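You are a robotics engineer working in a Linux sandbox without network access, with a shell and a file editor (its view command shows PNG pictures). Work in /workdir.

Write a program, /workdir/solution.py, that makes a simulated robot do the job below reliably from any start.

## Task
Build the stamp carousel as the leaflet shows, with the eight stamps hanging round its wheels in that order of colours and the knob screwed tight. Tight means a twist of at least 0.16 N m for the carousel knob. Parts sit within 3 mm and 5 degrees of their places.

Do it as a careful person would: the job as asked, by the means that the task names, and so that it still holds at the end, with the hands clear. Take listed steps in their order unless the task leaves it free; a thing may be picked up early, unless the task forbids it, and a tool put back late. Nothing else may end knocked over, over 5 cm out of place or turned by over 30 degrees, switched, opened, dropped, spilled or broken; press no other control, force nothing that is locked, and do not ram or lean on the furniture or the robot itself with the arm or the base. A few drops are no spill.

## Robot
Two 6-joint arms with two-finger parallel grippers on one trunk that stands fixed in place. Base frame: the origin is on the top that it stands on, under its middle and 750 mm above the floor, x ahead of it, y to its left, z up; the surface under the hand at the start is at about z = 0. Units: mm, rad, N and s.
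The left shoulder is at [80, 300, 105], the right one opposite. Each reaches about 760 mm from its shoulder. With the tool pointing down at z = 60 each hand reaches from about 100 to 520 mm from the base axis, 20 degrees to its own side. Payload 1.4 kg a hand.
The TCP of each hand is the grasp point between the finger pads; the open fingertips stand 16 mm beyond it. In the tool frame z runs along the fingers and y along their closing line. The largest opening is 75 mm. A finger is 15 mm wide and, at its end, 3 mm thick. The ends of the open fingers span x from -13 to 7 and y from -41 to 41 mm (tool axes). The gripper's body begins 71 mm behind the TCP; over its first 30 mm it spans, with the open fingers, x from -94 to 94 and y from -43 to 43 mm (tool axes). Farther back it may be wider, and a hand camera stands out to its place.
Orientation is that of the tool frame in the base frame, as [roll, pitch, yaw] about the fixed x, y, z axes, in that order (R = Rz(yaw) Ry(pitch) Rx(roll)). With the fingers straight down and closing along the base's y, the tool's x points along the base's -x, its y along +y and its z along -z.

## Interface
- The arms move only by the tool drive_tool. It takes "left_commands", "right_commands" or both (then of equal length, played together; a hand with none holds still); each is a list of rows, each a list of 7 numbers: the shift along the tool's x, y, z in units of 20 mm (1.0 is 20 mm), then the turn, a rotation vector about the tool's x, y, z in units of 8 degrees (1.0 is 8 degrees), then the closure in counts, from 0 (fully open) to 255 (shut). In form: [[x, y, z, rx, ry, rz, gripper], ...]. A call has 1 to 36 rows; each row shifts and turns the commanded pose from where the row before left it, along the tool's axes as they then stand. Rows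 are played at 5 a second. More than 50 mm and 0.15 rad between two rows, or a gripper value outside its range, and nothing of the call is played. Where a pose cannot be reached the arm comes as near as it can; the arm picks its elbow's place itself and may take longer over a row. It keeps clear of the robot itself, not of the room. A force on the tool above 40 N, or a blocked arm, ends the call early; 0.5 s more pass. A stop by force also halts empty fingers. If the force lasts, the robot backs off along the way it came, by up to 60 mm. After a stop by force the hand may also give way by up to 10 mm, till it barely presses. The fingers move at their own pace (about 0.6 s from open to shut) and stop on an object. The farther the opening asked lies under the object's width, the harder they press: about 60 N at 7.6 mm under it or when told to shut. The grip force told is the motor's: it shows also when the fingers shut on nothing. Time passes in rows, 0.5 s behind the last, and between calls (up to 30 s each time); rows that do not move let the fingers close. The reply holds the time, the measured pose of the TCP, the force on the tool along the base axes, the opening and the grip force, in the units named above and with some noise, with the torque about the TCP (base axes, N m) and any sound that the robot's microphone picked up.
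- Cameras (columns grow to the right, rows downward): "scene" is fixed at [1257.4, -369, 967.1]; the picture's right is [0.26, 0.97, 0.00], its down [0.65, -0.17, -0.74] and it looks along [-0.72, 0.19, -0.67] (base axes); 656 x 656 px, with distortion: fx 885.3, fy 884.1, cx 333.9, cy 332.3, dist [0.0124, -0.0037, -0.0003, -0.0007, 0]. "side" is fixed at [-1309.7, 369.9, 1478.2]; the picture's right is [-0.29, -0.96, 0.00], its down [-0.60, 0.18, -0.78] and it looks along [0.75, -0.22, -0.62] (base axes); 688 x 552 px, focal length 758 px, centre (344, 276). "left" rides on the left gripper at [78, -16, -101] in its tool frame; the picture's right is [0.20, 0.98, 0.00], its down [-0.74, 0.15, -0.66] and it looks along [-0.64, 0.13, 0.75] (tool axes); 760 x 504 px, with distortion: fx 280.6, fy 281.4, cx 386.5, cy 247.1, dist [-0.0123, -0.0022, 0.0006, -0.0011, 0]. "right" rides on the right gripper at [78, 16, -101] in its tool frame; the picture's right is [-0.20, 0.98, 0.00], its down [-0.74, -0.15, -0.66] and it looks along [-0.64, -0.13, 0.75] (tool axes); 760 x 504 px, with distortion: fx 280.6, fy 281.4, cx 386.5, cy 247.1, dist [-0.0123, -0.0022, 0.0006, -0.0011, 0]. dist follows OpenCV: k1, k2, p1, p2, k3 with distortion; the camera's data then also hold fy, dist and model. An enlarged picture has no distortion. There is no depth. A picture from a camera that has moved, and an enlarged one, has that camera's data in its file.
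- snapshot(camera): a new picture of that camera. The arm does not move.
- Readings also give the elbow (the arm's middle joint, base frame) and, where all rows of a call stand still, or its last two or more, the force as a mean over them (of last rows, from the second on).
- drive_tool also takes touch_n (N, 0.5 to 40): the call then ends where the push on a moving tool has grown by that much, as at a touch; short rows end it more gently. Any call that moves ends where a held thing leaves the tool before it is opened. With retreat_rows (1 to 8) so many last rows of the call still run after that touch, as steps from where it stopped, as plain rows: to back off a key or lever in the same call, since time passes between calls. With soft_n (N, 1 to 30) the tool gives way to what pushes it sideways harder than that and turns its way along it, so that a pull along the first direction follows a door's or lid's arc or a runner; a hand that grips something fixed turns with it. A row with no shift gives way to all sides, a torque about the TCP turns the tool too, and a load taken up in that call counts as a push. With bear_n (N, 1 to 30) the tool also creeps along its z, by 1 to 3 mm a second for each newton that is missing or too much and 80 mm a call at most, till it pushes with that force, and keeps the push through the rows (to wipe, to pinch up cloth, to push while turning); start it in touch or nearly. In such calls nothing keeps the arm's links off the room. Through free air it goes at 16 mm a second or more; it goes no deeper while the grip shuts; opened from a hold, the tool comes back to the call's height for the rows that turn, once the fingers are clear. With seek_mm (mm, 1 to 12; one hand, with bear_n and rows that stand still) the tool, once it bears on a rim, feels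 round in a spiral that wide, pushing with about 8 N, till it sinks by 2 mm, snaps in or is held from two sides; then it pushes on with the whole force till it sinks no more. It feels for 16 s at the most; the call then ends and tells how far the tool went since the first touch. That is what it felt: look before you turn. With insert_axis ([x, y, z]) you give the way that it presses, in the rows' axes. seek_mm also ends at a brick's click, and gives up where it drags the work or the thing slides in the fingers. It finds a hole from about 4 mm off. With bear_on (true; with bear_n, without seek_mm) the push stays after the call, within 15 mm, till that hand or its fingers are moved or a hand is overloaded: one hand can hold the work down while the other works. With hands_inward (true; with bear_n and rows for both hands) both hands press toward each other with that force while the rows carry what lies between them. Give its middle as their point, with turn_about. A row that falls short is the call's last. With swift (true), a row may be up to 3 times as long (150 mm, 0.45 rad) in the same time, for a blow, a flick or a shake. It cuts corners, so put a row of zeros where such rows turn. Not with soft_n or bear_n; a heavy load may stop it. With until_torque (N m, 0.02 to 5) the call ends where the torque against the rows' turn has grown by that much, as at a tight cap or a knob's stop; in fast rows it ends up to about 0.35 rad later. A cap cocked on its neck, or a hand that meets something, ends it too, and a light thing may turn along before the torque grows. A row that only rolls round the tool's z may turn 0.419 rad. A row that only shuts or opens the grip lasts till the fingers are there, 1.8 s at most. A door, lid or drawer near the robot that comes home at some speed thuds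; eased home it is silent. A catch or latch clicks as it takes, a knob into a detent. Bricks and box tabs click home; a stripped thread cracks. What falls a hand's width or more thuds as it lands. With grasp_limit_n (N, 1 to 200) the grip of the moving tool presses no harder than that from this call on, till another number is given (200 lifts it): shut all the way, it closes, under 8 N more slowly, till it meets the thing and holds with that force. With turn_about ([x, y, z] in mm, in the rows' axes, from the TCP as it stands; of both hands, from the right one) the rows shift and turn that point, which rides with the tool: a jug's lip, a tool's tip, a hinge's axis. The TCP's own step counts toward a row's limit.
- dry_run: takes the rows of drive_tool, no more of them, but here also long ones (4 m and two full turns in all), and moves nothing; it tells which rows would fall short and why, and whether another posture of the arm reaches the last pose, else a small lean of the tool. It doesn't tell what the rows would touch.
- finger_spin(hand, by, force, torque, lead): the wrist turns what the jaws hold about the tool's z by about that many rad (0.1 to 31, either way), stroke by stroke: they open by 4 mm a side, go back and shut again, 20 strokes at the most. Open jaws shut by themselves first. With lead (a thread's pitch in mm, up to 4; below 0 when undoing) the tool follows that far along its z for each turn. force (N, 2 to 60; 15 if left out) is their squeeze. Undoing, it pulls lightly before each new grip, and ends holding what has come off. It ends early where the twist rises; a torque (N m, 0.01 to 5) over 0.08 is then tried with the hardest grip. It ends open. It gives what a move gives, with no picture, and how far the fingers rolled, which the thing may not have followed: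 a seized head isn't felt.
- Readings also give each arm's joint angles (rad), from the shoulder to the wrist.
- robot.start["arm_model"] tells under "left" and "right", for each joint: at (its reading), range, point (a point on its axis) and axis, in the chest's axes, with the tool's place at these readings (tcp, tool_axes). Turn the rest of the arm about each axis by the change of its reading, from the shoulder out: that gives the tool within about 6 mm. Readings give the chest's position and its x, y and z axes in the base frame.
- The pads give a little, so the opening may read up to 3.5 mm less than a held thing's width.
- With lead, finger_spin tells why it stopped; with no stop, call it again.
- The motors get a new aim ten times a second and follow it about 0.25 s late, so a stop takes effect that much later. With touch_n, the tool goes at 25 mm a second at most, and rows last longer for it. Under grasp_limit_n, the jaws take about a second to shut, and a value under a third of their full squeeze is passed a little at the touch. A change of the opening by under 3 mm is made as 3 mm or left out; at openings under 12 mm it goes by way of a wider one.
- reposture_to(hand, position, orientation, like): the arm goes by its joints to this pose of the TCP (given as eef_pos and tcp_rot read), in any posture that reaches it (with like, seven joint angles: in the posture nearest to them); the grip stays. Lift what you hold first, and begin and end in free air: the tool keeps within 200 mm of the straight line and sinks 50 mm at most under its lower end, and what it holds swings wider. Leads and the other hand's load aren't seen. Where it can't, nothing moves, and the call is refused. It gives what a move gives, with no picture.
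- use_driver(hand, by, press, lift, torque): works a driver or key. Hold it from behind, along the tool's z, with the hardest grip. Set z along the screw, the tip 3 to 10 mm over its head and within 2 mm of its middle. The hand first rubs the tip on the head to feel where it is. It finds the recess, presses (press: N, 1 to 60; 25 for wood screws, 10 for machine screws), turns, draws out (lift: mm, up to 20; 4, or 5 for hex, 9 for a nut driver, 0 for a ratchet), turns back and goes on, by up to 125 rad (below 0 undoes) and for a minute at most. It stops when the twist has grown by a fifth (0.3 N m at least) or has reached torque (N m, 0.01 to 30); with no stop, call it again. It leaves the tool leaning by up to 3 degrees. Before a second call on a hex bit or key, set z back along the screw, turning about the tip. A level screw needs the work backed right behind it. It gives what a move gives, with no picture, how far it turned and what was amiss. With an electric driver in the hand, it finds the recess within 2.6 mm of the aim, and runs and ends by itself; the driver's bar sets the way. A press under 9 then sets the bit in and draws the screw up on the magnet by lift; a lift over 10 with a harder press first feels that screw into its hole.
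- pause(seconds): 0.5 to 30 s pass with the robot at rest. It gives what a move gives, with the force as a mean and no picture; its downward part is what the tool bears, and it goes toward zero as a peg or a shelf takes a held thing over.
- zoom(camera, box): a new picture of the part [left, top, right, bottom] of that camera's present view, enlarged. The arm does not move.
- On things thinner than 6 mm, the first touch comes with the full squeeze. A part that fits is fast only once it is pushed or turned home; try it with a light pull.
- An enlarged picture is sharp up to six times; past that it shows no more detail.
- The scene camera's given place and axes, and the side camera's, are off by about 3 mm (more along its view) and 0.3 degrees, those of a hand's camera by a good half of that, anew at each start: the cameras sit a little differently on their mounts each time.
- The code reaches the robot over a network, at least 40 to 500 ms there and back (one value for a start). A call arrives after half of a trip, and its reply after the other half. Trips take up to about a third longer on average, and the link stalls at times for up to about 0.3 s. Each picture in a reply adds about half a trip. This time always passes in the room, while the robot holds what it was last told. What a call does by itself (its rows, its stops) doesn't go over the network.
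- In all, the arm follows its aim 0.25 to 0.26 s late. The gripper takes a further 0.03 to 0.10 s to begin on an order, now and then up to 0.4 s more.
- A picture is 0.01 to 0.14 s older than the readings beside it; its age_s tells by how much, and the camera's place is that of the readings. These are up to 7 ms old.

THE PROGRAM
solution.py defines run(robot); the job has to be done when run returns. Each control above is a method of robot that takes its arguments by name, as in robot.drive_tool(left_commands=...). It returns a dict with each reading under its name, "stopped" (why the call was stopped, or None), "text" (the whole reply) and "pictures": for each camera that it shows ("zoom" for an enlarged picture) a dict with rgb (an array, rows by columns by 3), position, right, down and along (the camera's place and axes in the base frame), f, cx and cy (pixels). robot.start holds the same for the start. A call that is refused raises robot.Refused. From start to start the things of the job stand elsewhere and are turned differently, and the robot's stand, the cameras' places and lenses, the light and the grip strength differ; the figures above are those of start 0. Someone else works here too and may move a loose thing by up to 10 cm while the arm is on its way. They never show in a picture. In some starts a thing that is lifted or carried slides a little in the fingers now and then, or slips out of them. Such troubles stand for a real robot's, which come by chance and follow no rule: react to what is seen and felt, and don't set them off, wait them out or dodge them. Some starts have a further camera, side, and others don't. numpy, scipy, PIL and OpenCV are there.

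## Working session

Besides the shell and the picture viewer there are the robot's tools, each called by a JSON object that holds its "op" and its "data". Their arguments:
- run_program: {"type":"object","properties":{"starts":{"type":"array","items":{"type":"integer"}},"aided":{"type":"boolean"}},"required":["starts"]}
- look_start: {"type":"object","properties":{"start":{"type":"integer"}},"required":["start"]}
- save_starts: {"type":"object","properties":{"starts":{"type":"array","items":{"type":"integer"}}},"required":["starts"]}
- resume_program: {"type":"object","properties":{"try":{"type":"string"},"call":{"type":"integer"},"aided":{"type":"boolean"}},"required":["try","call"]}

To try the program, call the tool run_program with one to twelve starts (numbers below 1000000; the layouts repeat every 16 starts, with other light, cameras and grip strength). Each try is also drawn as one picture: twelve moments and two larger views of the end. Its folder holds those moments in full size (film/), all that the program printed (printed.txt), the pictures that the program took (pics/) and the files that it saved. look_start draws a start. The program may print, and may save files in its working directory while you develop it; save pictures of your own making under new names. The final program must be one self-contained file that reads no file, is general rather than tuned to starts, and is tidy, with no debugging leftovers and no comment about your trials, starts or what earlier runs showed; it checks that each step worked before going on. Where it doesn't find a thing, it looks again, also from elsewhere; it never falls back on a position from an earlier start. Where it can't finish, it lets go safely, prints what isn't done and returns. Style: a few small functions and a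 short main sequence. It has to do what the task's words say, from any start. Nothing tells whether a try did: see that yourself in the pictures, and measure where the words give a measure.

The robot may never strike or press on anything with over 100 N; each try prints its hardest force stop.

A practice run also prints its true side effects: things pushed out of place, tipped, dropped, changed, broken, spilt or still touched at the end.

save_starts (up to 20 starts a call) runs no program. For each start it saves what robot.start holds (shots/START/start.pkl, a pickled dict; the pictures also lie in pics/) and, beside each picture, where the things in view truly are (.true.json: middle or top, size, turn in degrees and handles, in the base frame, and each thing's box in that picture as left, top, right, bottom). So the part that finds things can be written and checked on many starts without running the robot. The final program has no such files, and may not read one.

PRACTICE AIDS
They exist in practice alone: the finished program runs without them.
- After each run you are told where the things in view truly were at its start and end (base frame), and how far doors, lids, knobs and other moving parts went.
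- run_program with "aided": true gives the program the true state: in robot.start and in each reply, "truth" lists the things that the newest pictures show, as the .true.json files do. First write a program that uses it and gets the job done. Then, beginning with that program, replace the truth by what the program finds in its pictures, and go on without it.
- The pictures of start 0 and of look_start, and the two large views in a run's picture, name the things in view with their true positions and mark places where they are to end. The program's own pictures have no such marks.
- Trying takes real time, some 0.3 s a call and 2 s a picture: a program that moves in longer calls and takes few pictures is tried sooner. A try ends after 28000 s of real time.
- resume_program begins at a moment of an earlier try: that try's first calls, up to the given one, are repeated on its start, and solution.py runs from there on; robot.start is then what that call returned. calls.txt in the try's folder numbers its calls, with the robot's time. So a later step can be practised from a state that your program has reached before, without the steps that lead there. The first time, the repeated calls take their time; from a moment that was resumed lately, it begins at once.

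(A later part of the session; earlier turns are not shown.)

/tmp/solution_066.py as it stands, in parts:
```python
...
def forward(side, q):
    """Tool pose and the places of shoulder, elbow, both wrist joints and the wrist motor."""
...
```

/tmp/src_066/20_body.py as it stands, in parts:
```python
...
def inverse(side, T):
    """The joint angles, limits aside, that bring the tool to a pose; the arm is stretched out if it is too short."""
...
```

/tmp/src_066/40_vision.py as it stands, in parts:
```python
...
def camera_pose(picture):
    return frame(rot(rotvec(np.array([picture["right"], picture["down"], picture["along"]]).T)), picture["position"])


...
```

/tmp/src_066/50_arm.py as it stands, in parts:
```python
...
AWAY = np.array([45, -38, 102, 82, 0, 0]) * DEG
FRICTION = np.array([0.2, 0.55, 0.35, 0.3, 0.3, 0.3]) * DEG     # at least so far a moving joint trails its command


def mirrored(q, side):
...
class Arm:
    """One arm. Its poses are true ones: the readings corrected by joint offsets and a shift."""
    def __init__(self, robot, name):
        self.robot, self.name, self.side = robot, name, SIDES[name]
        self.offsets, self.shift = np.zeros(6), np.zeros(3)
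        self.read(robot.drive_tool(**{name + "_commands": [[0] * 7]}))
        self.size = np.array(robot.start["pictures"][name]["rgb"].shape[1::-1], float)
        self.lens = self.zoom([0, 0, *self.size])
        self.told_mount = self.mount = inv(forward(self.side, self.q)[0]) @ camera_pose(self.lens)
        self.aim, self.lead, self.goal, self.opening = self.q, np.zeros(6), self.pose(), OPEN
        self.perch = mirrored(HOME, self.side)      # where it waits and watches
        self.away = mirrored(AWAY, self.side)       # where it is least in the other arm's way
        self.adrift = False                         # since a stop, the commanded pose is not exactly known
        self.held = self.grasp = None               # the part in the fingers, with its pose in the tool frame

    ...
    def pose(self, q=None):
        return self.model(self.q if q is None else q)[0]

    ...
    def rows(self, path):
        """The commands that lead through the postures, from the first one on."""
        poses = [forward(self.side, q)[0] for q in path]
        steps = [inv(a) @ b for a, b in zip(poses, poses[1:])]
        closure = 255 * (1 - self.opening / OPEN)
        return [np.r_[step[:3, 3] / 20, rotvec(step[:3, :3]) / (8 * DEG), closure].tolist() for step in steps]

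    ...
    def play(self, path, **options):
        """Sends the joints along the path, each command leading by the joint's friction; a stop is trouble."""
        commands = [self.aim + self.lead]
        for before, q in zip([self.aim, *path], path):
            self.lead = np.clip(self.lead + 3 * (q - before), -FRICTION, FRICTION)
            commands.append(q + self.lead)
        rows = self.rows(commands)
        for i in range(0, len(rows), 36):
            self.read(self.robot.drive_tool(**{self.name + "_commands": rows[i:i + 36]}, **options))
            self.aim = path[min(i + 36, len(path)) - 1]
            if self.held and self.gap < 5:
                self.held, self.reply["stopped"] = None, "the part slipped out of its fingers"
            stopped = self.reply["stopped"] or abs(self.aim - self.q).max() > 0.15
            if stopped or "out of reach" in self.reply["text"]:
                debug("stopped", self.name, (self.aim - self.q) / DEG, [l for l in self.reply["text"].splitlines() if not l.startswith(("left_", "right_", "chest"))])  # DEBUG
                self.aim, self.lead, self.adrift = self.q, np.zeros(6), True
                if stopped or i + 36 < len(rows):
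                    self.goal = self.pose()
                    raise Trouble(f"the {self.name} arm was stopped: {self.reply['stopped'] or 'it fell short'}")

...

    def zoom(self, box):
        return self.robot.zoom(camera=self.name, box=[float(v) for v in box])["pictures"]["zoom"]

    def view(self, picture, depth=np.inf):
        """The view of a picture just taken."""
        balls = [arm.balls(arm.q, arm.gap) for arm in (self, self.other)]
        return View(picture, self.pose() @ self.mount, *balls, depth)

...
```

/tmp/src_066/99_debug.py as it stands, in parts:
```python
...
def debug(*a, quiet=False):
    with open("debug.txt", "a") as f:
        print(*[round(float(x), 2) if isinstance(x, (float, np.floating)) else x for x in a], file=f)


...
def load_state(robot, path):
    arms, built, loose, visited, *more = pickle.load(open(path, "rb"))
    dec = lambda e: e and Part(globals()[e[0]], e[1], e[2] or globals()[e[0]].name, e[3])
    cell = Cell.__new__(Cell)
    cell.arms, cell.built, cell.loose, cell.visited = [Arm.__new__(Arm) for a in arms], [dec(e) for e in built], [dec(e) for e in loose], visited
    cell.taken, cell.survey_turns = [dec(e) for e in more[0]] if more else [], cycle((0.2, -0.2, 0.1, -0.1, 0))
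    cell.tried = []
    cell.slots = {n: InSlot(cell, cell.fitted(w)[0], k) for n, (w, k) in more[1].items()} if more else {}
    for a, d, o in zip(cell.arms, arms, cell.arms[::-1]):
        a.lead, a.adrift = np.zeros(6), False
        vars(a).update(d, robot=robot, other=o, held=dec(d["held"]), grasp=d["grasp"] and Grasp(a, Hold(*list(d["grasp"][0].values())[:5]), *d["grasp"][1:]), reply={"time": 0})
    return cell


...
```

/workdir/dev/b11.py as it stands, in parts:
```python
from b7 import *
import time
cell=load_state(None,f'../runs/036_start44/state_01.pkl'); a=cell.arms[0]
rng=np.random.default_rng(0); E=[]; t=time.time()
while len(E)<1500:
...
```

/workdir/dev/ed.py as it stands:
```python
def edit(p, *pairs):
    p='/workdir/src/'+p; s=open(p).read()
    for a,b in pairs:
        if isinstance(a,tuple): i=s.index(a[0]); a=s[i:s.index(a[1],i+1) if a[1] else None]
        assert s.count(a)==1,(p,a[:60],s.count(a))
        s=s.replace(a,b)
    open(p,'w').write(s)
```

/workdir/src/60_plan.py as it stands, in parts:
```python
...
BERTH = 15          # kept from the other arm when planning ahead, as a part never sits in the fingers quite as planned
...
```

```bash
cd /workdir/runs/068_start10009/dbg && python3 /workdir/dev/mont.py /tmp/a.jpg 3 500 175_spot.jpg 176_spot.jpg 193_spot.jpg; sed -n 526,575p ../debug.txt | grep -v "^route\|candid\|leaning\|truth\|CHECK" | cut -c1-200; head -30 /workdir/src/10_geometry.py; sed -n 7,18p /workdir/runs/070_start8012/calls.txt
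```

```text
=== state trouble0 call 721 time 942.3 1008.9 real 1734
carousel [4 4 0] 1.37
measure left [0.76 0.84 0.   0.  ] [-1.37] [-0.69] [-3.9  0.5 -1.1  0.1  0.9 -0. ] [ 0.9 -5.6  3.4  0.4 -0.1 -0. ]
measure right [0.83 0.75 0.   0.  ] [-0.] [-0.09] [ 2.2 -5.7 -0.1  0.3  0.9  0. ] [-1.6  4.6 -1.2 -0.1  0.  -0.1]
found knob [ 406.89 -175.23   16.1 ] [ 0. -0.  1.] 1.0
plan knob 22.35 right (16, 28) 40.0 20.0 False
   outline points 97
spot right [0.98 0.54] [ 1.78 -2.62  3.03] in hand [-0.   -5.54 91.49] []
  crept 2 2 [ 0.41 -0.    0.47]
   outline points 158
"""Builds the stamp carousel with two arms, guided by their hand cameras.

Lengths are in mm, angles in rad; a pose is a 4 x 4 matrix in the base frame.
"""
from collections import Counter
from contextlib import contextmanager, suppress
from copy import copy
from dataclasses import dataclass, replace
from functools import cache
from itertools import compress, cycle, groupby, product

import cv2
import numpy as np
from numpy.linalg import inv, norm
from scipy.linalg import block_diag
from scipy.ndimage import gaussian_filter1d, maximum_filter
from scipy.optimize import least_squares, linear_sum_assignment
from scipy.spatial import ConvexHull
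from scipy.spatial.distance import cdist

DEG = np.pi / 180
X, Y, Z = np.eye(3)


class Trouble(Exception):
    """A step did not work; it may be tried again."""


# ---------------------------------------------------------------- geometry

7 12.3 s drive_tool
8 12.5 s zoom
9 15.5 s drive_tool
10 15.8 s zoom
11 16.1 s zoom
12 16.5 s zoom
13 16.9 s zoom
14 17.2 s zoom
15 17.6 s zoom
16 19.9 s zoom
17 23.1 s drive_tool
18 23.3 s zoom
```

View /tmp/a.jpg

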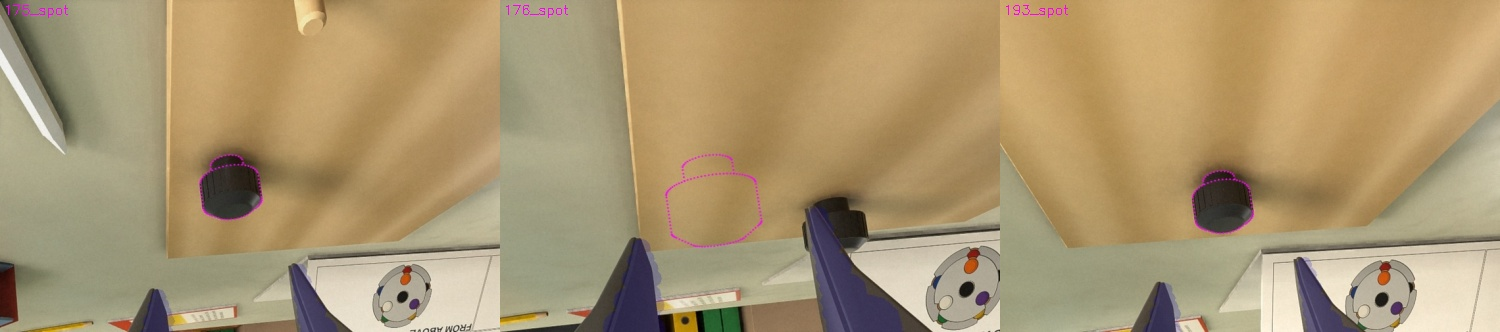

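```bash
cd /workdir && python3 - <<'E'
import glob,re,numpy as np
out=[]
for f in sorted(glob.glob('runs/06*/debug.txt')):
    L=[l for l in open(f) if l.startswith(('load','spot','plan','measure','TROUBLE'))]
    for a,b,c in zip(L,L[1:],L[2:]):
        if a.startswith('load') and b.startswith('spot') and a.split()[1]!=b.split()[1]:
            v=re.findall(r'\[([^\]]*)\]',b); w=re.findall(r'\[([^\]]*)\]',c)
            out.append((np.linalg.norm(np.array(v[1].split(),float)),float(v[0]),np.linalg.norm(np.array(w[1].split(),float)) if len(w)>1 else -1,f[5:-10]))
out.sort(reverse=True); print(len(out)); [print(np.round(o[:3],2),o[3]) for o in out[:8]]; print(np.median([o[0] for o in out]), min(o[1] for o in out[1:]))
E
python3 - <<'E'
import sys; sys.path.insert(0,'/workdir/dev')
from ed import edit
edit('10_geometry.py',('from collections import Counter\n','import time\nfrom collections import Counter\n'))
edit('50_arm.py',
('''at least so far a moving joint trails its command
''','''at least so far a moving joint trails its command
SETTLING = 1.6      # s; so long the hand may drift after a large move, though the readings stand still
'''),
('''        self.offsets, self.shift = np.zeros(6), np.zeros(3)
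''','''        self.offsets, self.shift = np.zeros(6), np.zeros(3)
        self.unrest = 0                             # how long the next picture has to wait
'''),
('''        rows = self.rows(commands)
        for i in range(0, len(rows), 36):
''','''        rows = self.rows(commands)
        self.unrest = max(self.unrest, min(8 * np.ptp(commands, axis=0).max(), SETTLING))
        for i in range(0, len(rows), 36):
'''),
('''    def zoom(self, box):
''','''    def zoom(self, box):
        time.sleep(self.unrest)
        self.unrest = 0
'''),
('''        """The view of a picture just taken."""
''','''        """The view of a picture just taken; its camera's place is the newest reading of the arm."""
        self.q = inverse(self.side, camera_pose(picture) @ inv(self.told_mount))
'''))
edit('99_debug.py',('a.lead, a.adrift = np.zeros(6), False','a.lead, a.adrift, a.unrest = np.zeros(6), False, 0'))
E
grep -n "\.view(\|\.zoom(" src/*.py | cut -c1-170; grep -n "def rotvec" -A8 src/10_geometry.py
```

```text
21
[28.53  0.25 -1.  ] 068_start9020
[12.83  0.78  9.  ] 068_start9020
[7.15 0.86 1.68] 061_start6007
[6.53 0.9  2.55] 068_start10013
[5.8  0.9  1.36] 061_start6013
[5.65 0.7  2.48] 063_start7009
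[5.59 0.9  3.03] 063_start7014
[5.54 0.78 3.2 ] 063_start7022
4.785248164933559 0.7
src/40_vision.py:87:            self.fields[blur] = np.rint(100 * z).clip(-127, 127).astype(np.int8).view(np.int16).ravel()
src/40_vision.py:99:        return self.field(blur).take(y * int(self.size[0]) + x).view(np.int8) @ wanted / (100 * len(n))
src/50_arm.py:23:        self.lens = self.zoom([0, 0, *self.size])
src/50_arm.py:182:        return self.robot.zoom(camera=self.name, box=[float(v) for v in box])["pictures"]["zoom"]
src/50_arm.py:197:        return self.view(self.zoom([*low, *(low + span)]), local[:, 2].mean() + depth)
src/50_arm.py:202:        first, second = (self.zoom([x, 0, x + width, height]) for x in (0, width))
src/50_arm.py:207:        return self.view({**first, "rgb": np.hstack([first["rgb"], matched])})
src/70_see.py:15:    view = arm.view(arm.zoom([0, 0, *arm.size]))
src/70_see.py:49:            view = arm.look(foot.box(20)) if known else arm.view(arm.zoom([0, 0, *arm.size]))
36:def rotvec(matrix):
37-    return cv2.Rodrigues(np.ascontiguousarray(matrix))[0].ravel()
38-
39-
40-def euler(R):
41-    """Roll, pitch and yaw."""
42-    return [float(a) for a in (np.arctan2(R[2, 1], R[2, 2]), -np.arcsin(R[2, 0]), np.arctan2(R[1, 0], R[0, 0]))]
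43-
44-
```

```bash
cd /workdir && python3 - <<'E'
import sys; sys.path.insert(0,'/workdir/dev')
from ed import edit
edit('50_arm.py',
('''        self.q = inverse(self.side, camera_pose(picture) @ inv(self.told_mount))
''','''        debug("   drift", self.name, (camera_pose(picture) @ inv(self.told_mount) - forward(self.side, self.q)[0])[:3, 3])  # DEBUG
        self.q = inverse(self.side, camera_pose(picture) @ inv(self.told_mount))
'''))
E
python3 build.py && python3 dev/undef.py | tail -2
```

```text
2230 lines
undefined set()
unused {'load_state', 'run'}
```

{"op": "run_program", "data": {"starts": [9020,10012,10000,10001,10002,10007,10008,10014]}}

```text
start 9020: the program ran to its end; ended at 3735 s after 1634 calls; force stops 0; side effects: sc export is still touched; picture: runs/071_start9020/film.png
truly, at the start (base frame, mm): carousel foot middle [335.0, 8.0, 91.0], turned -80.0 degrees; spacer tube middle [200.0, 269.0, 36.0], turned -151.0 degrees; large stamp wheel middle [397.0, 184.0, 19.0], turned -98.0 degrees; urgent stamp middle [259.0, -163.0, 43.0], turned -90.0 degrees; shipped stamp middle [205.0, 160.0, 43.0], turned -90.0 degrees; checked stamp middle [450.0, -393.0, 14.0], turned -10.0 degrees; draft stamp middle [254.0, 247.0, 43.0], turned -155.0 degrees; void stamp middle [205.0, 225.0, 43.0], turned -90.0 degrees; spacer tube middle [228.0, -292.0, 36.0], turned -90.0 degrees; small stamp wheel middle [403.0, -214.0, 19.0], turned 8.0 degrees; filed stamp middle [270.0, 160.0, 43.0], turned -90.0 degrees; received stamp middle [194.0, -162.0, 43.0], turned -90.0 degrees; export stamp middle [258.0, -228.0, 43.0], turned -90.0 degrees; carousel knob middle [386.0, -380.0, 12.0], turned 32.0 degrees; left stamp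 board middle [315.0, 225.0, 12.0], turned -90.0 degrees; right stamp board middle [303.0, -228.0, 12.0], turned -90.0 degrees
truly, at the end (base frame, mm): carousel foot middle [335.0, 8.0, 91.0], turned -80.0 degrees; spacer tube middle [335.0, 9.0, 123.0], turned 133.0 degrees; large stamp wheel middle [336.0, 9.0, 84.0], turned -84.0 degrees; urgent stamp middle [375.0, 44.0, 65.0], turned -59.0 degrees; shipped stamp middle [314.0, 56.0, 65.0], turned -125.0 degrees; checked stamp middle [283.0, 4.0, 65.0], turned 107.0 degrees; draft stamp middle [324.0, -42.0, 65.0], turned 179.0 degrees; void stamp middle [381.0, -18.0, 65.0], turned 116.0 degrees; spacer tube middle [335.0, 8.0, 46.0], turned -1.0 degrees; small stamp wheel middle [335.0, 9.0, 161.0], turned 12.0 degrees; filed stamp middle [364.0, 34.0, 142.0], turned -105.0 degrees; received stamp middle [299.0, 21.0, 142.0], turned -75.0 degrees; export stamp middle [47.0, 34.0, 35.0], turned -81.0 degrees; carousel knob middle [386.0, -380.0, 12.0], turned 32.0 degrees; right stamp board middle [303.0, -228.0, 12.0], turned -91.0 degrees; left stamp board middle [315.0, 225.0, 12.0], turned -90.0 degrees
Trouble: the right arm was stopped: the part slipped out of its fingers
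Trouble: the left arm was stopped: the part slipped out of its fingers
Trouble: purple: not to be reached
Trouble: purple: not to be seen
Trouble: purple: not to be seen
Trouble: purple: not to be seen
Trouble: purple: not to be seen
Trouble: purple: not to be seen
Not done (purple: not to be seen). Not fitted: purple, knob. The knob may not be tight.

start 10012: the program ran to its end; ended at 2287 s after 1746 calls; force stops 0; side effects: none; picture: runs/071_start10012/film.png
truly, at the start (base frame, mm): carousel foot middle [335.0, 8.0, 91.0], turned -80.0 degrees; spacer tube middle [200.0, 269.0, 36.0], turned -151.0 degrees; large stamp wheel middle [397.0, 184.0, 19.0], turned -98.0 degrees; urgent stamp middle [259.0, -163.0, 43.0], turned -90.0 degrees; shipped stamp middle [205.0, 160.0, 43.0], turned -90.0 degrees; checked stamp middle [450.0, -393.0, 14.0], turned -10.0 degrees; draft stamp middle [254.0, 247.0, 43.0], turned -155.0 degrees; void stamp middle [205.0, 225.0, 43.0], turned -90.0 degrees; spacer tube middle [228.0, -292.0, 36.0], turned -90.0 degrees; small stamp wheel middle [403.0, -214.0, 19.0], turned 8.0 degrees; filed stamp middle [270.0, 160.0, 43.0], turned -90.0 degrees; received stamp middle [194.0, -162.0, 43.0], turned -90.0 degrees; export stamp middle [258.0, -228.0, 43.0], turned -90.0 degrees; carousel knob middle [386.0, -380.0, 12.0], turned 32.0 degrees; left stamp board middle [315.0, 225.0, 12.0], turned -90.0 degrees; right stamp board middle [303.0, -228.0, 12.0], turned -90.0 degrees
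truly, at the end (base frame, mm): carousel foot middle [334.0, 8.0, 91.0], turned -80.0 degrees; spacer tube middle [334.0, 7.0, 123.0], turned -175.0 degrees; large stamp wheel middle [335.0, 7.0, 84.0], turned -84.0 degrees; urgent stamp middle [373.0, 42.0, 65.0], turned -70.0 degrees; shipped stamp middle [313.0, 55.0, 65.0], turned -122.0 degrees; checked stamp middle [282.0, 2.0, 65.0], turned -163.0 degrees; draft stamp middle [324.0, -43.0, 65.0], turned -163.0 degrees; void stamp middle [380.0, -19.0, 65.0], turned -86.0 degrees; spacer tube middle [334.0, 7.0, 46.0], turned -27.0 degrees; small stamp wheel middle [334.0, 8.0, 161.0], turned 19.0 degrees; filed stamp middle [360.0, 36.0, 142.0], turned -98.0 degrees; received stamp middle [296.0, 15.0, 142.0], turned -68.0 degrees; export stamp middle [346.0, -29.0, 142.0], turned -79.0 degrees; carousel knob middle [334.0, 8.0, 185.0], turned 86.0 degrees; right stamp board middle [303.0, -228.0, 12.0], turned -91.0 degrees; left stamp board middle [315.0, 225.0, 12.0], turned -90.0 degrees
Trouble: the part does not go over the rod
Trouble: the part does not go over the rod
Trouble: no place to put the part down
The carousel is built and its knob is tight.

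start 10000: the program ran to its end; ended at 2805 s after 1478 calls; force stops 0; side effects: none; picture: runs/071_start10000/film.png
truly, at the start (base frame, mm): carousel foot middle [353.0, -38.0, 91.0], turned -147.0 degrees; spacer tube middle [177.0, -24.0, 36.0], turned -154.0 degrees; large stamp wheel middle [253.0, 201.0, 19.0], turned -135.0 degrees; urgent stamp middle [462.0, -249.0, 43.0], turned -43.0 degrees; shipped stamp middle [136.0, 45.0, 43.0], turned 147.0 degrees; checked stamp middle [466.0, -341.0, 43.0], turned -43.0 degrees; draft stamp middle [178.0, 85.0, 43.0], turned 43.0 degrees; void stamp middle [51.0, -68.0, 14.0], turned -56.0 degrees; spacer tube middle [636.0, -227.0, 36.0], turned 31.0 degrees; small stamp wheel middle [571.0, -123.0, 19.0], turned 132.0 degrees; filed stamp middle [141.0, -47.0, 43.0], turned -38.0 degrees; received stamp middle [418.0, -297.0, 43.0], turned -43.0 degrees; export stamp middle [510.0, -293.0, 43.0], turned -43.0 degrees; carousel knob middle [620.0, -268.0, 20.0], turned 60.0 degrees; tape roll middle [403.0, 382.0, 24.0], turned -135.0 degrees; right stamp board middle [541.0, -260.0, 12.0], turned -43.0 degrees
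truly, at the end (base frame, mm): carousel foot middle [354.0, -39.0, 91.0], turned -148.0 degrees; spacer tube middle [354.0, -39.0, 123.0], turned -91.0 degrees; large stamp wheel middle [354.0, -39.0, 84.0], turned 174.0 degrees; urgent stamp middle [404.0, -27.0, 65.0], turned -49.0 degrees; shipped stamp middle [359.0, 14.0, 65.0], turned 168.0 degrees; checked stamp middle [306.0, -17.0, 65.0], turned -57.0 degrees; draft stamp middle [319.0, -78.0, 65.0], turned 37.0 degrees; void stamp middle [380.0, -83.0, 65.0], turned 105.0 degrees; spacer tube middle [353.0, -39.0, 46.0], turned 27.0 degrees; small stamp wheel middle [353.0, -38.0, 161.0], turned 103.0 degrees; filed stamp middle [391.0, -30.0, 142.0], turned -49.0 degrees; received stamp middle [328.0, -10.0, 142.0], turned 54.0 degrees; export stamp middle [342.0, -75.0, 142.0], turned -6.0 degrees; carousel knob middle [354.0, -39.0, 185.0], turned 114.0 degrees; left stamp board middle [205.0, 99.0, 12.0], turned -45.0 degrees; tape roll middle [403.0, 382.0, 24.0], turned -135.0 degrees
Trouble: the right arm was stopped: the part slipped out of its fingers
Trouble: the right arm was stopped: the part slipped out of its fingers
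The carousel is built and its knob is tight.

start 10001: the program ran to its end; ended at 1826 s after 1266 calls; force stops 0; side effects: none; picture: runs/071_start10001/film.png
truly, at the start (base frame, mm): carousel foot middle [324.0, -73.0, 91.0], turned -48.0 degrees; spacer tube middle [106.0, 92.0, 36.0], turned -45.0 degrees; large stamp wheel middle [253.0, 147.0, 19.0], turned -45.0 degrees; urgent stamp middle [440.0, -272.0, 43.0], turned -34.0 degrees; shipped stamp middle [62.0, 126.0, 35.0], turned -119.0 degrees; checked stamp middle [458.0, -362.0, 43.0], turned -34.0 degrees; draft stamp middle [107.0, 1.0, 43.0], turned -103.0 degrees; void stamp middle [103.0, -105.0, 14.0], turned 134.0 degrees; spacer tube middle [626.0, -272.0, 36.0], turned -65.0 degrees; small stamp wheel middle [536.0, -199.0, 19.0], turned -34.0 degrees; filed stamp middle [191.0, 59.0, 43.0], turned -89.0 degrees; received stamp middle [404.0, -326.0, 43.0], turned -34.0 degrees; export stamp middle [494.0, -308.0, 43.0], turned -34.0 degrees; carousel knob middle [665.0, -227.0, 20.0], turned 142.0 degrees; tape roll middle [403.0, 382.0, 24.0], turned -135.0 degrees; right stamp board middle [519.0, -270.0, 12.0], turned -34.0 degrees
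truly, at the end (base frame, mm): carousel foot middle [325.0, -74.0, 91.0], turned -49.0 degrees; spacer tube middle [325.0, -74.0, 46.0], turned -79.0 degrees; large stamp wheel middle [325.0, -74.0, 84.0], turned -94.0 degrees; urgent stamp middle [273.0, -71.0, 65.0], turned 26.0 degrees; shipped stamp middle [305.0, -123.0, 65.0], turned 169.0 degrees; checked stamp middle [365.0, -108.0, 65.0], turned 42.0 degrees; draft stamp middle [369.0, -46.0, 65.0], turned -82.0 degrees; void stamp middle [312.0, -24.0, 65.0], turned -4.0 degrees; spacer tube middle [324.0, -74.0, 123.0], turned 1.0 degrees; small stamp wheel middle [324.0, -74.0, 161.0], turned 27.0 degrees; filed stamp middle [285.0, -72.0, 142.0], turned -127.0 degrees; received stamp middle [342.0, -109.0, 142.0], turned 53.0 degrees; export stamp middle [346.0, -42.0, 142.0], turned 11.0 degrees; carousel knob middle [325.0, -74.0, 185.0], turned 171.0 degrees; left stamp board middle [205.0, 99.0, 12.0], turned -45.0 degrees; tape roll middle [403.0, 382.0, 24.0], turned -135.0 degrees
The carousel is built and its knob is tight.

start 10002: the program ran to its end; ended at 2615 s after 1394 calls; force stops 0; side effects: none; picture: runs/071_start10002/film.png
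truly, at the start (base frame, mm): carousel foot middle [371.0, -48.0, 91.0], turned -47.0 degrees; spacer tube middle [82.0, 131.0, 28.0], turned 122.0 degrees; large stamp wheel middle [313.0, 123.0, 19.0], turned 135.0 degrees; urgent stamp middle [443.0, -225.0, 43.0], turned -41.0 degrees; shipped stamp middle [173.0, -25.0, 43.0], turned -45.0 degrees; checked stamp middle [450.0, -316.0, 43.0], turned -41.0 degrees; draft stamp middle [173.0, 67.0, 43.0], turned -45.0 degrees; void stamp middle [109.0, 68.0, 43.0], turned -62.0 degrees; spacer tube middle [645.0, -92.0, 8.0], turned -39.0 degrees; small stamp wheel middle [547.0, -164.0, 19.0], turned -41.0 degrees; filed stamp middle [214.0, 6.0, 43.0], turned -112.0 degrees; received stamp middle [400.0, -274.0, 43.0], turned -41.0 degrees; export stamp middle [492.0, -267.0, 43.0], turned -41.0 degrees; carousel knob middle [704.0, -240.0, 12.0], turned -129.0 degrees; tape roll middle [403.0, 382.0, 24.0], turned -135.0 degrees; right stamp board middle [521.0, -233.0, 12.0], turned -41.0 degrees
truly, at the end (base frame, mm): carousel foot middle [371.0, -49.0, 91.0], turned -47.0 degrees; spacer tube middle [371.0, -49.0, 46.0], turned 5.0 degrees; large stamp wheel middle [370.0, -50.0, 84.0], turned 92.0 degrees; urgent stamp middle [329.0, -82.0, 65.0], turned -18.0 degrees; shipped stamp middle [389.0, -99.0, 65.0], turned -59.0 degrees; checked stamp middle [423.0, -48.0, 65.0], turned -54.0 degrees; draft stamp middle [385.0, 0.0, 65.0], turned -41.0 degrees; void stamp middle [328.0, -20.0, 65.0], turned -23.0 degrees; spacer tube middle [370.0, -49.0, 123.0], turned -80.0 degrees; small stamp wheel middle [371.0, -49.0, 161.0], turned -53.0 degrees; filed stamp middle [340.0, -72.0, 142.0], turned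 -151.0 degrees; received stamp middle [405.0, -64.0, 142.0], turned -25.0 degrees; export stamp middle [366.0, -12.0, 142.0], turned 2.0 degrees; carousel knob middle [371.0, -49.0, 185.0], turned -125.0 degrees; left stamp board middle [205.0, 99.0, 12.0], turned -45.0 degrees; tape roll middle [403.0, 382.0, 24.0], turned -135.0 degrees
The carousel is built and its knob is tight.

start 10007: the program ran to its end; ended at 2199 s after 1360 calls; force stops 0; side effects: none; picture: runs/071_start10007/film.png
truly, at the start (base frame, mm): carousel foot middle [313.0, -4.0, 91.0], turned -94.0 degrees; spacer tube middle [241.0, 269.0, 36.0], turned 99.0 degrees; large stamp wheel middle [388.0, 184.0, 19.0], turned 2.0 degrees; urgent stamp middle [437.0, -314.0, 43.0], turned -133.0 degrees; shipped stamp middle [205.0, 160.0, 43.0], turned -90.0 degrees; checked stamp middle [193.0, -268.0, 43.0], turned -80.0 degrees; draft stamp middle [255.0, 318.0, 43.0], turned 26.0 degrees; void stamp middle [85.0, 167.0, 14.0], turned 78.0 degrees; spacer tube middle [391.0, -307.0, 36.0], turned 17.0 degrees; small stamp wheel middle [398.0, -189.0, 19.0], turned -148.0 degrees; filed stamp middle [270.0, 160.0, 43.0], turned -90.0 degrees; received stamp middle [181.0, -204.0, 43.0], turned -80.0 degrees; export stamp middle [257.0, -256.0, 43.0], turned -80.0 degrees; carousel knob middle [329.0, -316.0, 20.0], turned -80.0 degrees; left stamp board middle [315.0, 225.0, 12.0], turned -90.0 degrees; right stamp board middle [301.0, -248.0, 12.0], turned -80.0 degrees
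truly, at the end (base frame, mm): carousel foot middle [314.0, -4.0, 91.0], turned -94.0 degrees; spacer tube middle [314.0, -4.0, 123.0], turned 87.0 degrees; large stamp wheel middle [314.0, -3.0, 84.0], turned -30.0 degrees; urgent stamp middle [287.0, -49.0, 65.0], turned -86.0 degrees; shipped stamp middle [349.0, -43.0, 65.0], turned -104.0 degrees; checked stamp middle [361.0, 18.0, 65.0], turned -55.0 degrees; draft stamp middle [308.0, 48.0, 65.0], turned -91.0 degrees; void stamp middle [263.0, 7.0, 65.0], turned -74.0 degrees; spacer tube middle [314.0, -4.0, 46.0], turned 44.0 degrees; small stamp wheel middle [314.0, -4.0, 161.0], turned -151.0 degrees; filed stamp middle [293.0, -37.0, 142.0], turned -92.0 degrees; received stamp middle [353.0, -5.0, 142.0], turned -35.0 degrees; export stamp middle [295.0, 30.0, 142.0], turned -62.0 degrees; carousel knob middle [314.0, -4.0, 185.0], turned -7.0 degrees; right stamp board middle [301.0, -248.0, 12.0], turned -80.0 degrees; left stamp board middle [315.0, 225.0, 12.0], turned -90.0 degrees
Trouble: the left arm was stopped: stopped in row 11 (left hand): the held thing left the tool; the commanded pose is now the measured one
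Trouble: the left arm was stopped: the part slipped out of its fingers
The carousel is built and its knob is tight.

start 10008: the program ran to its end; ended at 2175 s after 1462 calls; force stops 0; side effects: none; picture: runs/071_start10008/film.png
truly, at the start (base frame, mm): carousel foot middle [365.0, -43.0, 91.0], turned -67.0 degrees; spacer tube middle [125.0, 53.0, 36.0], turned 66.0 degrees; large stamp wheel middle [251.0, 179.0, 19.0], turned -59.0 degrees; urgent stamp middle [449.0, -210.0, 43.0], turned -39.0 degrees; shipped stamp middle [144.0, 2.0, 43.0], turned -86.0 degrees; checked stamp middle [459.0, -302.0, 43.0], turned -39.0 degrees; draft stamp middle [173.0, 67.0, 43.0], turned -45.0 degrees; void stamp middle [36.0, 169.0, 14.0], turned -137.0 degrees; spacer tube middle [615.0, -220.0, 36.0], turned 168.0 degrees; small stamp wheel middle [581.0, -114.0, 19.0], turned -123.0 degrees; filed stamp middle [205.0, -16.0, 43.0], turned 75.0 degrees; received stamp middle [409.0, -261.0, 43.0], turned -39.0 degrees; export stamp middle [500.0, -251.0, 43.0], turned -39.0 degrees; carousel knob middle [696.0, -257.0, 12.0], turned 54.0 degrees; tape roll middle [403.0, 382.0, 24.0], turned -135.0 degrees; right stamp board middle [528.0, -216.0, 12.0], turned -39.0 degrees
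truly, at the end (base frame, mm): carousel foot middle [365.0, -44.0, 91.0], turned -68.0 degrees; spacer tube middle [365.0, -44.0, 46.0], turned -36.0 degrees; large stamp wheel middle [366.0, -44.0, 84.0], turned -106.0 degrees; urgent stamp middle [397.0, -85.0, 65.0], turned -11.0 degrees; shipped stamp middle [415.0, -26.0, 65.0], turned -104.0 degrees; checked stamp middle [364.0, 9.0, 65.0], turned -32.0 degrees; draft stamp middle [316.0, -30.0, 65.0], turned -24.0 degrees; void stamp middle [336.0, -87.0, 65.0], turned -45.0 degrees; spacer tube middle [366.0, -44.0, 123.0], turned -153.0 degrees; small stamp wheel middle [366.0, -44.0, 161.0], turned -79.0 degrees; filed stamp middle [391.0, -73.0, 142.0], turned 97.0 degrees; received stamp middle [378.0, -8.0, 142.0], turned 15.0 degrees; export stamp middle [328.0, -51.0, 142.0], turned -4.0 degrees; carousel knob middle [365.0, -44.0, 185.0], turned 60.0 degrees; left stamp board middle [205.0, 99.0, 12.0], turned -45.0 degrees; tape roll middle [403.0, 382.0, 24.0], turned -135.0 degrees
Trouble: a part is not where it was
Trouble: no place to put the part down
Trouble: no place to put the part down
The carousel is built and its knob is tight.

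start 10014: the program ran to its end; ended at 1966 s after 1293 calls; force stops 0; side effects: none; picture: runs/071_start10014/film.png
truly, at the start (base frame, mm): carousel foot middle [352.0, -30.0, 91.0], turned 152.0 degrees; spacer tube middle [207.0, 7.0, 36.0], turned 174.0 degrees; large stamp wheel middle [246.0, 160.0, 19.0], turned -41.0 degrees; urgent stamp middle [435.0, -221.0, 43.0], turned -47.0 degrees; shipped stamp middle [152.0, 5.0, 43.0], turned -40.0 degrees; checked stamp middle [432.0, -313.0, 43.0], turned -47.0 degrees; draft stamp middle [120.0, 44.0, 43.0], turned -168.0 degrees; void stamp middle [104.0, -102.0, 14.0], turned 128.0 degrees; spacer tube middle [714.0, -230.0, 28.0], turned 139.0 degrees; small stamp wheel middle [570.0, -138.0, 19.0], turned 138.0 degrees; filed stamp middle [66.0, -61.0, 14.0], turned 132.0 degrees; received stamp middle [388.0, -265.0, 43.0], turned -47.0 degrees; export stamp middle [480.0, -268.0, 43.0], turned -47.0 degrees; carousel knob middle [589.0, -265.0, 20.0], turned -60.0 degrees; tape roll middle [403.0, 382.0, 24.0], turned -135.0 degrees; right stamp board middle [513.0, -237.0, 12.0], turned -47.0 degrees
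truly, at the end (base frame, mm): carousel foot middle [353.0, -30.0, 91.0], turned 151.0 degrees; spacer tube middle [352.0, -30.0, 46.0], turned 111.0 degrees; large stamp wheel middle [353.0, -30.0, 84.0], turned -85.0 degrees; urgent stamp middle [398.0, -57.0, 65.0], turned 3.0 degrees; shipped stamp middle [392.0, 4.0, 65.0], turned -29.0 degrees; checked stamp middle [332.0, 18.0, 65.0], turned -55.0 degrees; draft stamp middle [301.0, -35.0, 65.0], turned -163.0 degrees; void stamp middle [342.0, -81.0, 65.0], turned -159.0 degrees; spacer tube middle [353.0, -30.0, 123.0], turned 179.0 degrees; small stamp wheel middle [353.0, -30.0, 161.0], turned 178.0 degrees; filed stamp middle [385.0, -50.0, 142.0], turned 124.0 degrees; received stamp middle [354.0, 8.0, 142.0], turned -10.0 degrees; export stamp middle [318.0, -49.0, 142.0], turned -5.0 degrees; carousel knob middle [353.0, -30.0, 185.0], turned 3.0 degrees; left stamp board middle [201.0, 108.0, 12.0], turned -41.0 degrees; tape roll middle [403.0, 382.0, 24.0], turned -135.0 degrees
The carousel is built and its knob is tight.
```

```bash
cd /workdir; python3 - <<'E'
import glob,re,numpy as np
for f in sorted(glob.glob('runs/071*/debug.txt')):
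    v=np.array([re.findall(r'\[([^\]]*)\]',l)[0].split() for l in open(f) if 'drift' in l],float); n=np.linalg.norm(v,axis=1)
    print(f[5:-10],len(n),np.percentile(n,[50,90,99,100]).round(2),v.mean(0).round(2), [l.strip()[:40] for l in open(f) if l.startswith('stayed')])
E
F='^route\|outline\|drift\|truth\|candid\|leaning\|CHECK'; grep -v "$F" runs/071_start9020/debug.txt | grep -n -B12 -A6 "TROUBLE" | cut -c1-210 | head -90
```

```text
071_start10000 292 [0.62 2.08 3.01 3.39] [-0.3   0.17 -0.05] ['stayed 0.9 [[-1.88 -3.46  3.13]']
071_start10001 237 [1.03 1.58 2.31 2.99] [ 0.34 -0.18 -0.27] ['stayed 0.9 [[ 0.21 -0.67  0.13]']
071_start10002 268 [1.   1.77 2.71 3.72] [0.17 0.45 0.14] ['stayed 0.91 [[ 8.12  3.41 -8.33]', 'stayed 0.86 [[-2.06 -1.28  2.23]']
071_start10007 253 [0.94 1.65 2.7  3.07] [0.11 0.25 0.08] ['stayed 0.84 [[ 0.36 -3.2   2.3 ]']
071_start10008 282 [0.88 1.6  2.3  2.69] [0.29 0.28 0.08] ['stayed 0.93 [[ 1.47  0.9  -2.36]']
071_start10012 361 [0.86 1.69 3.46 4.43] [ 0.28  0.37 -0.22] ['stayed 0.87 [[ 4.04  0.58 -3.04]']
071_start10014 243 [0.57 1.39 2.02 3.16] [-0.16  0.14  0.09] ['stayed 0.86 [[-0.25 -0.54  0.28]']
071_start9020 469 [0.91 1.75 2.25 4.48] [ 0.12 -0.1  -0.08] ['stayed 0.93 [[ 0.45 -1.94 -1.79]']
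101-=== state 04 call 279 time 562.4 527.5 real 1084
102-plan black 18.94 right (59, 24) 50.0 80.0 False
103-spot right [0.79] [-1.99 -0.61 10.91] in hand [ 7.33  1.29 95.21] [0.87 0.82 0.87 0.92]
104-  crept 2 2 [ 0.23  0.18 -0.24]
105-spot right [0.74] [ 0.64 -0.31  0.39] in hand [18.93 -0.94 55.35] [0.96 0.81 0.84 0.87]
106-  crept 5 5 [ 0.01 -0.71 -0.61]
107-spot right [0.78] [-0.49 -0.79  0.38] in hand [20.41  0.12 22.46] [0.7  0.82 0.84 0.91]
108-  crept 1 6 [0.38 0.1  0.9 ]
109-gripped right 22.9 24 24.2 off [ 0.21 -0.19  0.22]
110-load right 0.82 [-0.02  0.94 -1.65] [ 0.24 -0.78 -1.33]
111-SOUND 306 heard: thud
112-stopped right [-10.9  -23.53   7.64  19.5    1.22   1.02] ['time: 610.3', "right joints allow a turn about the tool's z of: [2.094, -2.094]", 'heard: thud', 'stopped in row 10 (right hand): the held thing l
113:TROUBLE the right arm was stopped: the part slipped out of its fingers 306
114-=== state trouble0 call 306 time 578.4 610.3 real 1133
115-carousel [0 4 0] 1.09
116-measure left [0.83 0.93 0.   0.  ] [-3.89] [-2.4 -1.9 -5.5  1.1  0.5 -0. ] [ 2.9 -2.8  3.  -1.   0.8  0.4]
117-measure right [0.95 0.83 0.   0.  ] [0.53] [ 1.6 -2.4 -3.2  0.1  1.2 -0. ] [-0.6  4.4 -3.4  1.1 -0.6 -0.3]
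118-found small wheel [ 404.07 -217.46   16.37] [0. 0. 1.] 0.98
119-found white [ 192.77 -165.33   40.48] [0. 0. 1.] 0.93
--
317-=== state 12 call 839 time 1475.9 1435.4 real 2349
318-plan purple 16.37 left (59, 24) 50.0 290.0 False
319-spot left [0.78] [-1.   -2.31 -0.88] in hand [ 18.7   -1.96 106.52] []
320-  crept 2 2 [ 0.39  0.3  -0.94]
321-spot left [0.79] [0.33 2.22 1.16] in hand [20.6   0.53 53.81] []
322-  crept 5 10 [-1.14  0.51 -2.7 ]
323-spot left [0.8] [ 2.39 -0.22 -0.71] in hand [21.12  0.54 25.95] []
324-  crept 1 6 [-0.59  0.6  -0.62]
325-gripped left 22.9 24 23.6 off [-1.62 -0.34 -1.12]
326-load left 0.81 [ 1.19 -1.37 -2.03] [-0.03 -1.9   0.88]
327-SOUND 873 heard: thud
328-stopped left [  4.48  34.88  -9.29 -24.51   5.87   5.18] ['time: 1527.9', "left joints allow a turn about the tool's z of: [2.094, -2.269]", 'heard: thud', 'stopped in row 6 (left hand): the held thing left
329:TROUBLE the left arm was stopped: the part slipped out of its fingers 873
330-=== state trouble1 call 873 time 1527.9 1523.8 real 2407
331-carousel [0 4 0] 1.05
332-measure left [0.8  0.86 0.   0.  ] [0.06] [-2.04] [-0.7 -0.1 -5.5  1.2  0.1 -0. ] [-1.3 -6.   5.4 -0.9  0.9  0.4]
333-measure right [0.87 0.8  0.   0.  ] [0.15] [0.15] [ 0.8 -6.9  0.2  0.2  1.  -0. ] [-0.2  7.  -5.4  1.  -0.7  0. ]
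334-found purple [38.45 24.64 21.78] [ 0.87  0.45 -0.2 ] 0.65
335-found knob [ 382.98 -381.95   14.52] [ 0. -0.  1.] 1.0
336:TROUBLE purple: not to be reached 1000
337-=== state trouble2 call 1000 time 1820.9 1867.7 real 2901
338-carousel [0 8 0] 0.91
339-measure left [0.8  0.86 0.   0.  ] [-8.03] [-3.28] [-0.  -0.2 -6.6  1.3  0.3 -0. ] [-0.8 -7.3  6.8 -1.   0.7  0.3]
340-measure right [0.87 0.81 0.   0.  ] [0.14] [0.24] [ 0.1 -7.5  0.8  0.2  0.9 -0. ] [ 0.2  6.5 -6.7  1.1 -0.6 -0.2]
341-found knob [ 383.37 -381.46   14.26] [ 0. -0.  1.] 1.0
342:TROUBLE purple: not to be seen 1126
343-=== state trouble3 call 1126 time 2190.2 2236.5 real 3458
344-carousel [0 8 0] 0.89
345-measure left [0.81 0.87 0.   0.  ] [-8.25] [-3.53] [ 0.7 -1.1 -5.6  1.2  0.2 -0. ] [-0.5 -7.3  5.  -1.   0.8  0.3]
346-measure right [0.88 0.81 0.   0.  ] [0.21] [0.21] [ 0.4 -7.5 -0.   0.2  1.  -0. ] [-0.4  5.8 -5.3  1.  -0.8 -0.3]
347-found knob [ 383.69 -381.84   14.19] [ 0. -0.  1.] 1.0
348:TROUBLE purple: not to be seen 1252
349-=== state trouble4 call 1252 time 2559.4 2605.8 real 3993
350-carousel [0 8 0] 0.95
351-measure left [0.79 0.87 0.   0.  ] [-8.07] [-2.5] [ 0.5 -0.4 -5.9  1.2  0.2 -0. ] [-0.9 -7.1  5.8 -1.   0.8  0.3]
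352-measure right [0.88 0.8  0.   0.  ] [0.17] [0.22] [ 0.1 -7.3  0.4  0.2  0.9 -0. ] [ 0.2  6.3 -5.8  1.  -0.6 -0.2]
353-found knob [ 383.21 -381.61   14.35] [ 0. -0.  1.] 1.0
354:TROUBLE purple: not to be seen 1378
355-=== state trouble5 call 1378 time 2927.7 2974.3 real 4508
356-carousel [4 4 0] 0.82
357-measure left [0.81 0.86 0.   0.  ] [-0.22] [1.33] [-3.2  3.6 -6.7  1.2  0.3  0. ] [-0.9 -7.9  6.3 -1.   0.7  0.3]
358-measure right [0.88 0.81 0.   0.  ] [0.21] [0.2] [ 0.1 -8.   0.3  0.2  1.  -0. ] [ 0.2  6.9 -6.3  1.1 -0.6 -0.2]
359-found knob [ 384.31 -382.7    14.23] [ 0. -0.  1.] 1.0
360:TROUBLE purple: not to be seen 1504
361-=== state trouble6 call 1504 time 3294.4 3340.9 real 5015
362-carousel [0 8 0] 1.07
363-measure left [0.82 0.87 0.   0.  ] [-4.3] [1.26] [ 1.1 -1.3 -5.   1.1  0.2 -0. ] [-1.3 -6.6  5.7 -0.8  0.7  0.4]
364-measure right [0.88 0.81 0.   0.  ] [0.19] [0.2] [ 0.9 -7.6  1.4  0.3  0.9 -0. ] [-1.1  6.4 -6.1  0.9 -0.6 -0.3]
365-found knob [ 382.97 -381.77   14.52] [ 0. -0.  1.] 1.0
366:TROUBLE purple: not to be seen 1630
367-=== state trouble7 call 1630 time 3659.8 3706.5 real 5559
```

```bash
cd /workdir && n=$(grep -n TROUBLE runs/071_start10012/debug.txt | head -1 | cut -d: -f1); sed -n "$((n-105)),$((n+1))p" runs/071_start10012/debug.txt | grep -v '^route\|outline\|truth\|candid\|leaning\|CHECK\|drift right' | cut -c1-170
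```

```text
  crept 2 2 [-1.79  1.81 -0.6 ]
   drift left [ 0.96  0.51 -1.17]
spot left [0.94] [ 3.27  1.46 -0.47] in hand [14.3   1.68 49.69] [0.   0.   0.71]
  crept 5 10 [ 2.05 -1.92  4.58]
   drift left [ 2.53  0.04 -0.12]
spot left [0.97] [-0.67 -0.12  0.75] in hand [ 8.27 -2.22 16.84] [0.   0.   0.77]
  crept 1 6 [-0.2  -0.22 -0.58]
gripped left 16.4 18 24.4 off [ 1.38 -0.07  0.87]
   drift left [ 0.85  0.65 -1.02]
load left 0.93 [-0.75 -1.26 -0.02] [0.04 0.91 0.55]
   drift left [ 3.68  2.25 -0.65]
measure left [0.65 0.93 0.63 0.81] [11.6 -3.1  0.8  0.5  0.7 -0. ] [-2.1  5.3  0.   0.9 -0.7 -0.2] [-8.1  3.1 -2.1 -0.1  0.4 -0. ]
over the rod [-17.95   9.25  18.08] [-0.37 -0.76]
  crept 6 8 [0.16 0.44 0.18]
   drift left [ 0.5   0.27 -1.15]
measure left [0.43 0.94 0.64 0.61] [-2.7  0.3 -0.1 -0.1  0.1  0. ] [ 1.1 -0.2 -1.3 -0.5 -1.  -0. ] [-5.1  2.7 -2.  -0.   0.4 -0. ]
AGAIN [np.float64(0.43478260869565216), np.float64(0.9437751004016064)]
   drift left [-0.   -0.    0.02]
measure left [0.71 0.57 0.99 0.63] [ 2.6 -4.6 -9.2  0.6  0.8  0. ] [ 4.4 -1.9 -0.2 -1.6 -0.5  0.5] [-6.5  6.7  4.5  0.3  0.1  0. ]
over the rod [ 2.05  1.51 11.78] [-0.62  1.77]
  crept 2 7 [-0.42  0.9  -0.45]
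   drift left [ 0.66  0.6  -0.87]
measure left [0.75 0.96 0.92 0.61] [-0.2  2.9  1.  -0.  -0.1  0. ] [ 0.9  0.5 -0.9  0.  -0.2  0.1] [-10.7   6.3   5.2  -0.6  -0.3   0. ]
over the rod [ 1.63 -3.14  2.64] [ 0.21 -0.52]
  crept 1 6 [-0.32  0.6  -1.11]
   drift left [ 0.31  0.11 -0.77]
measure left [0.79 0.95 0.98 0.69] [-2.5  0.8  0.8 -0.1 -0.   0. ] [ 0.7 -0.1 -0.8  0.1  0.3  0.1] [-8.   5.5  4.  -0.4 -0.3 -0. ]
over the rod [ 3.29 -1.31  3.58] [ 0.4  -0.26]
  crept 1 2 [ 0.04 -0.6   0.22]
   drift left [ 0.53  0.44 -1.01]
measure left [0.76 0.94 0.98 0.53] [-3.2  1.3  0.9 -0.1 -0.   0. ] [ 0.9  0.2 -0.9  0.4  0.3  0.1] [-5.   4.   3.3 -0.4 -0.2 -0. ]
over the rod [ 3.65 -0.05  1.95] [ 0.6  -0.68]
  crept 1 6 [-0.93  0.46 -1.18]
   drift left [ 0.37  0.23 -1.16]
measure left [0.85 0.92 0.83 0.49] [ 2.4 -1.4  0.6 -0.   0.   0. ] [-0.6  0.9 -0.9  0.4  0.7  0.1] [-7.6  5.5  3.1 -0.5 -0.2  0. ]
over the rod [-2.17  1.99  3.5 ] [-0.37  0.09]
  crept 1 6 [0.05 0.75 0.8 ]
   drift left [ 0.54  0.53 -1.26]
measure left [0.89 0.94 0.98 0.53] [-0.3  2.4  0.5 -0.  -0.   0. ] [ 1.2  0.  -1.4 -0.4 -0.9  0.1] [-7.2  2.8  2.9 -0.5 -0.   0. ]
over the rod [ 2.19 -3.33  1.51] [-0.49 -0.03]
  crept 1 6 [-0.41  0.07 -1.  ]
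   drift left [ 0.58  0.41 -0.97]
measure left [0.85 0.91 0.82 0.6 ] [ 1.3 -1.1 -0.1  0.   0.  -0. ] [-0.9  1.4 -0.8  0.7  0.8  0. ] [-8.5  4.1  2.6 -0.5 -0.2  0. ]
over the rod [-2.28  2.78  4.15] [ 0.45 -0.26]
  crept 1 3 [-0.29 -0.25  0.14]
   drift left [ 0.63  0.35 -1.06]
measure left [0.71 0.96 0.96 0.52] [-1.5  0.8 -0.3 -0.  -0.   0. ] [ 1.6 -0.3 -1.2 -0.6 -1.2  0. ] [-6.6  3.5  2.2 -0.3 -0.2  0. ]
over the rod [ 4.29 -1.25  3.15] [-0.91  0.31]
  crept 1 6 [-0.17 -0.24 -0.98]
   drift left [ 0.64  0.49 -1.11]
measure left [0.79 0.93 0.83 0.67] [ 1.1 -1.3  0.1 -0.   0.   0. ] [-0.7  1.3 -0.9  0.5  0.4  0. ] [-8.3  4.5  2.9 -0.5 -0.1  0. ]
over the rod [-2.07  3.44  3.89] [ 0.5  -0.77]
  crept 1 6 [-0.93  0.79 -1.37]
   drift left [ 0.36  0.8  -0.75]
measure left [0.84 0.95 0.97 0.53] [-0.4  1.2 -0.  -0.  -0.   0. ] [ 1.5  0.1 -0.8 -0.5 -1.   0.1] [-7.2  3.6  2.  -0.3 -0.2  0. ]
over the rod [ 3.59 -2.33  4.69] [-0.79  0.42]
  crept 1 1 [ 0.45  0.02 -0.05]
   drift left [ 0.42  0.36 -1.11]
measure left [0.9  0.91 0.81 0.62] [ 0.5 -1.   0.  -0.   0.   0. ] [-0.8  1.3 -0.9  0.6  1.   0.1] [-8.3  4.2  2.8 -0.4 -0.1  0. ]
over the rod [-2.71  2.88  2.97] [ 1.18 -0.79]
  crept 1 6 [-1.14 -0.15  0.26]
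   drift left [ 0.67  0.21 -1.01]
measure left [0.85 0.96 0.95 0.6 ] [-0.6  1.   0.6 -0.  -0.   0. ] [ 1.5 -0.3 -1.2 -1.  -1.6  0. ] [-7.3  3.5  1.5 -0.2 -0.2  0. ]
over the rod [ 4.45 -1.86  2.22] [-1.12  0.56]
  crept 1 6 [ 0.39  0.29 -0.55]
   drift left [ 0.6   0.3  -0.92]
measure left [0.75 0.93 0.93 0.46] [-2.9  0.1  0.7 -0.  -0.   0. ] [ 1.1  0.1 -1.3 -0.6 -0.9  0.1] [-4.5  3.   1.3 -0.3 -0.  -0. ]
over the rod [ 4.26 -0.74  2.72] [-0.62  0.3 ]
  crept 1 6 [ 0.07 -1.01 -0.9 ]
TROUBLE the part does not go over the rod 208
=== state trouble0 call 208 time 322.4 238.0 real 517
```

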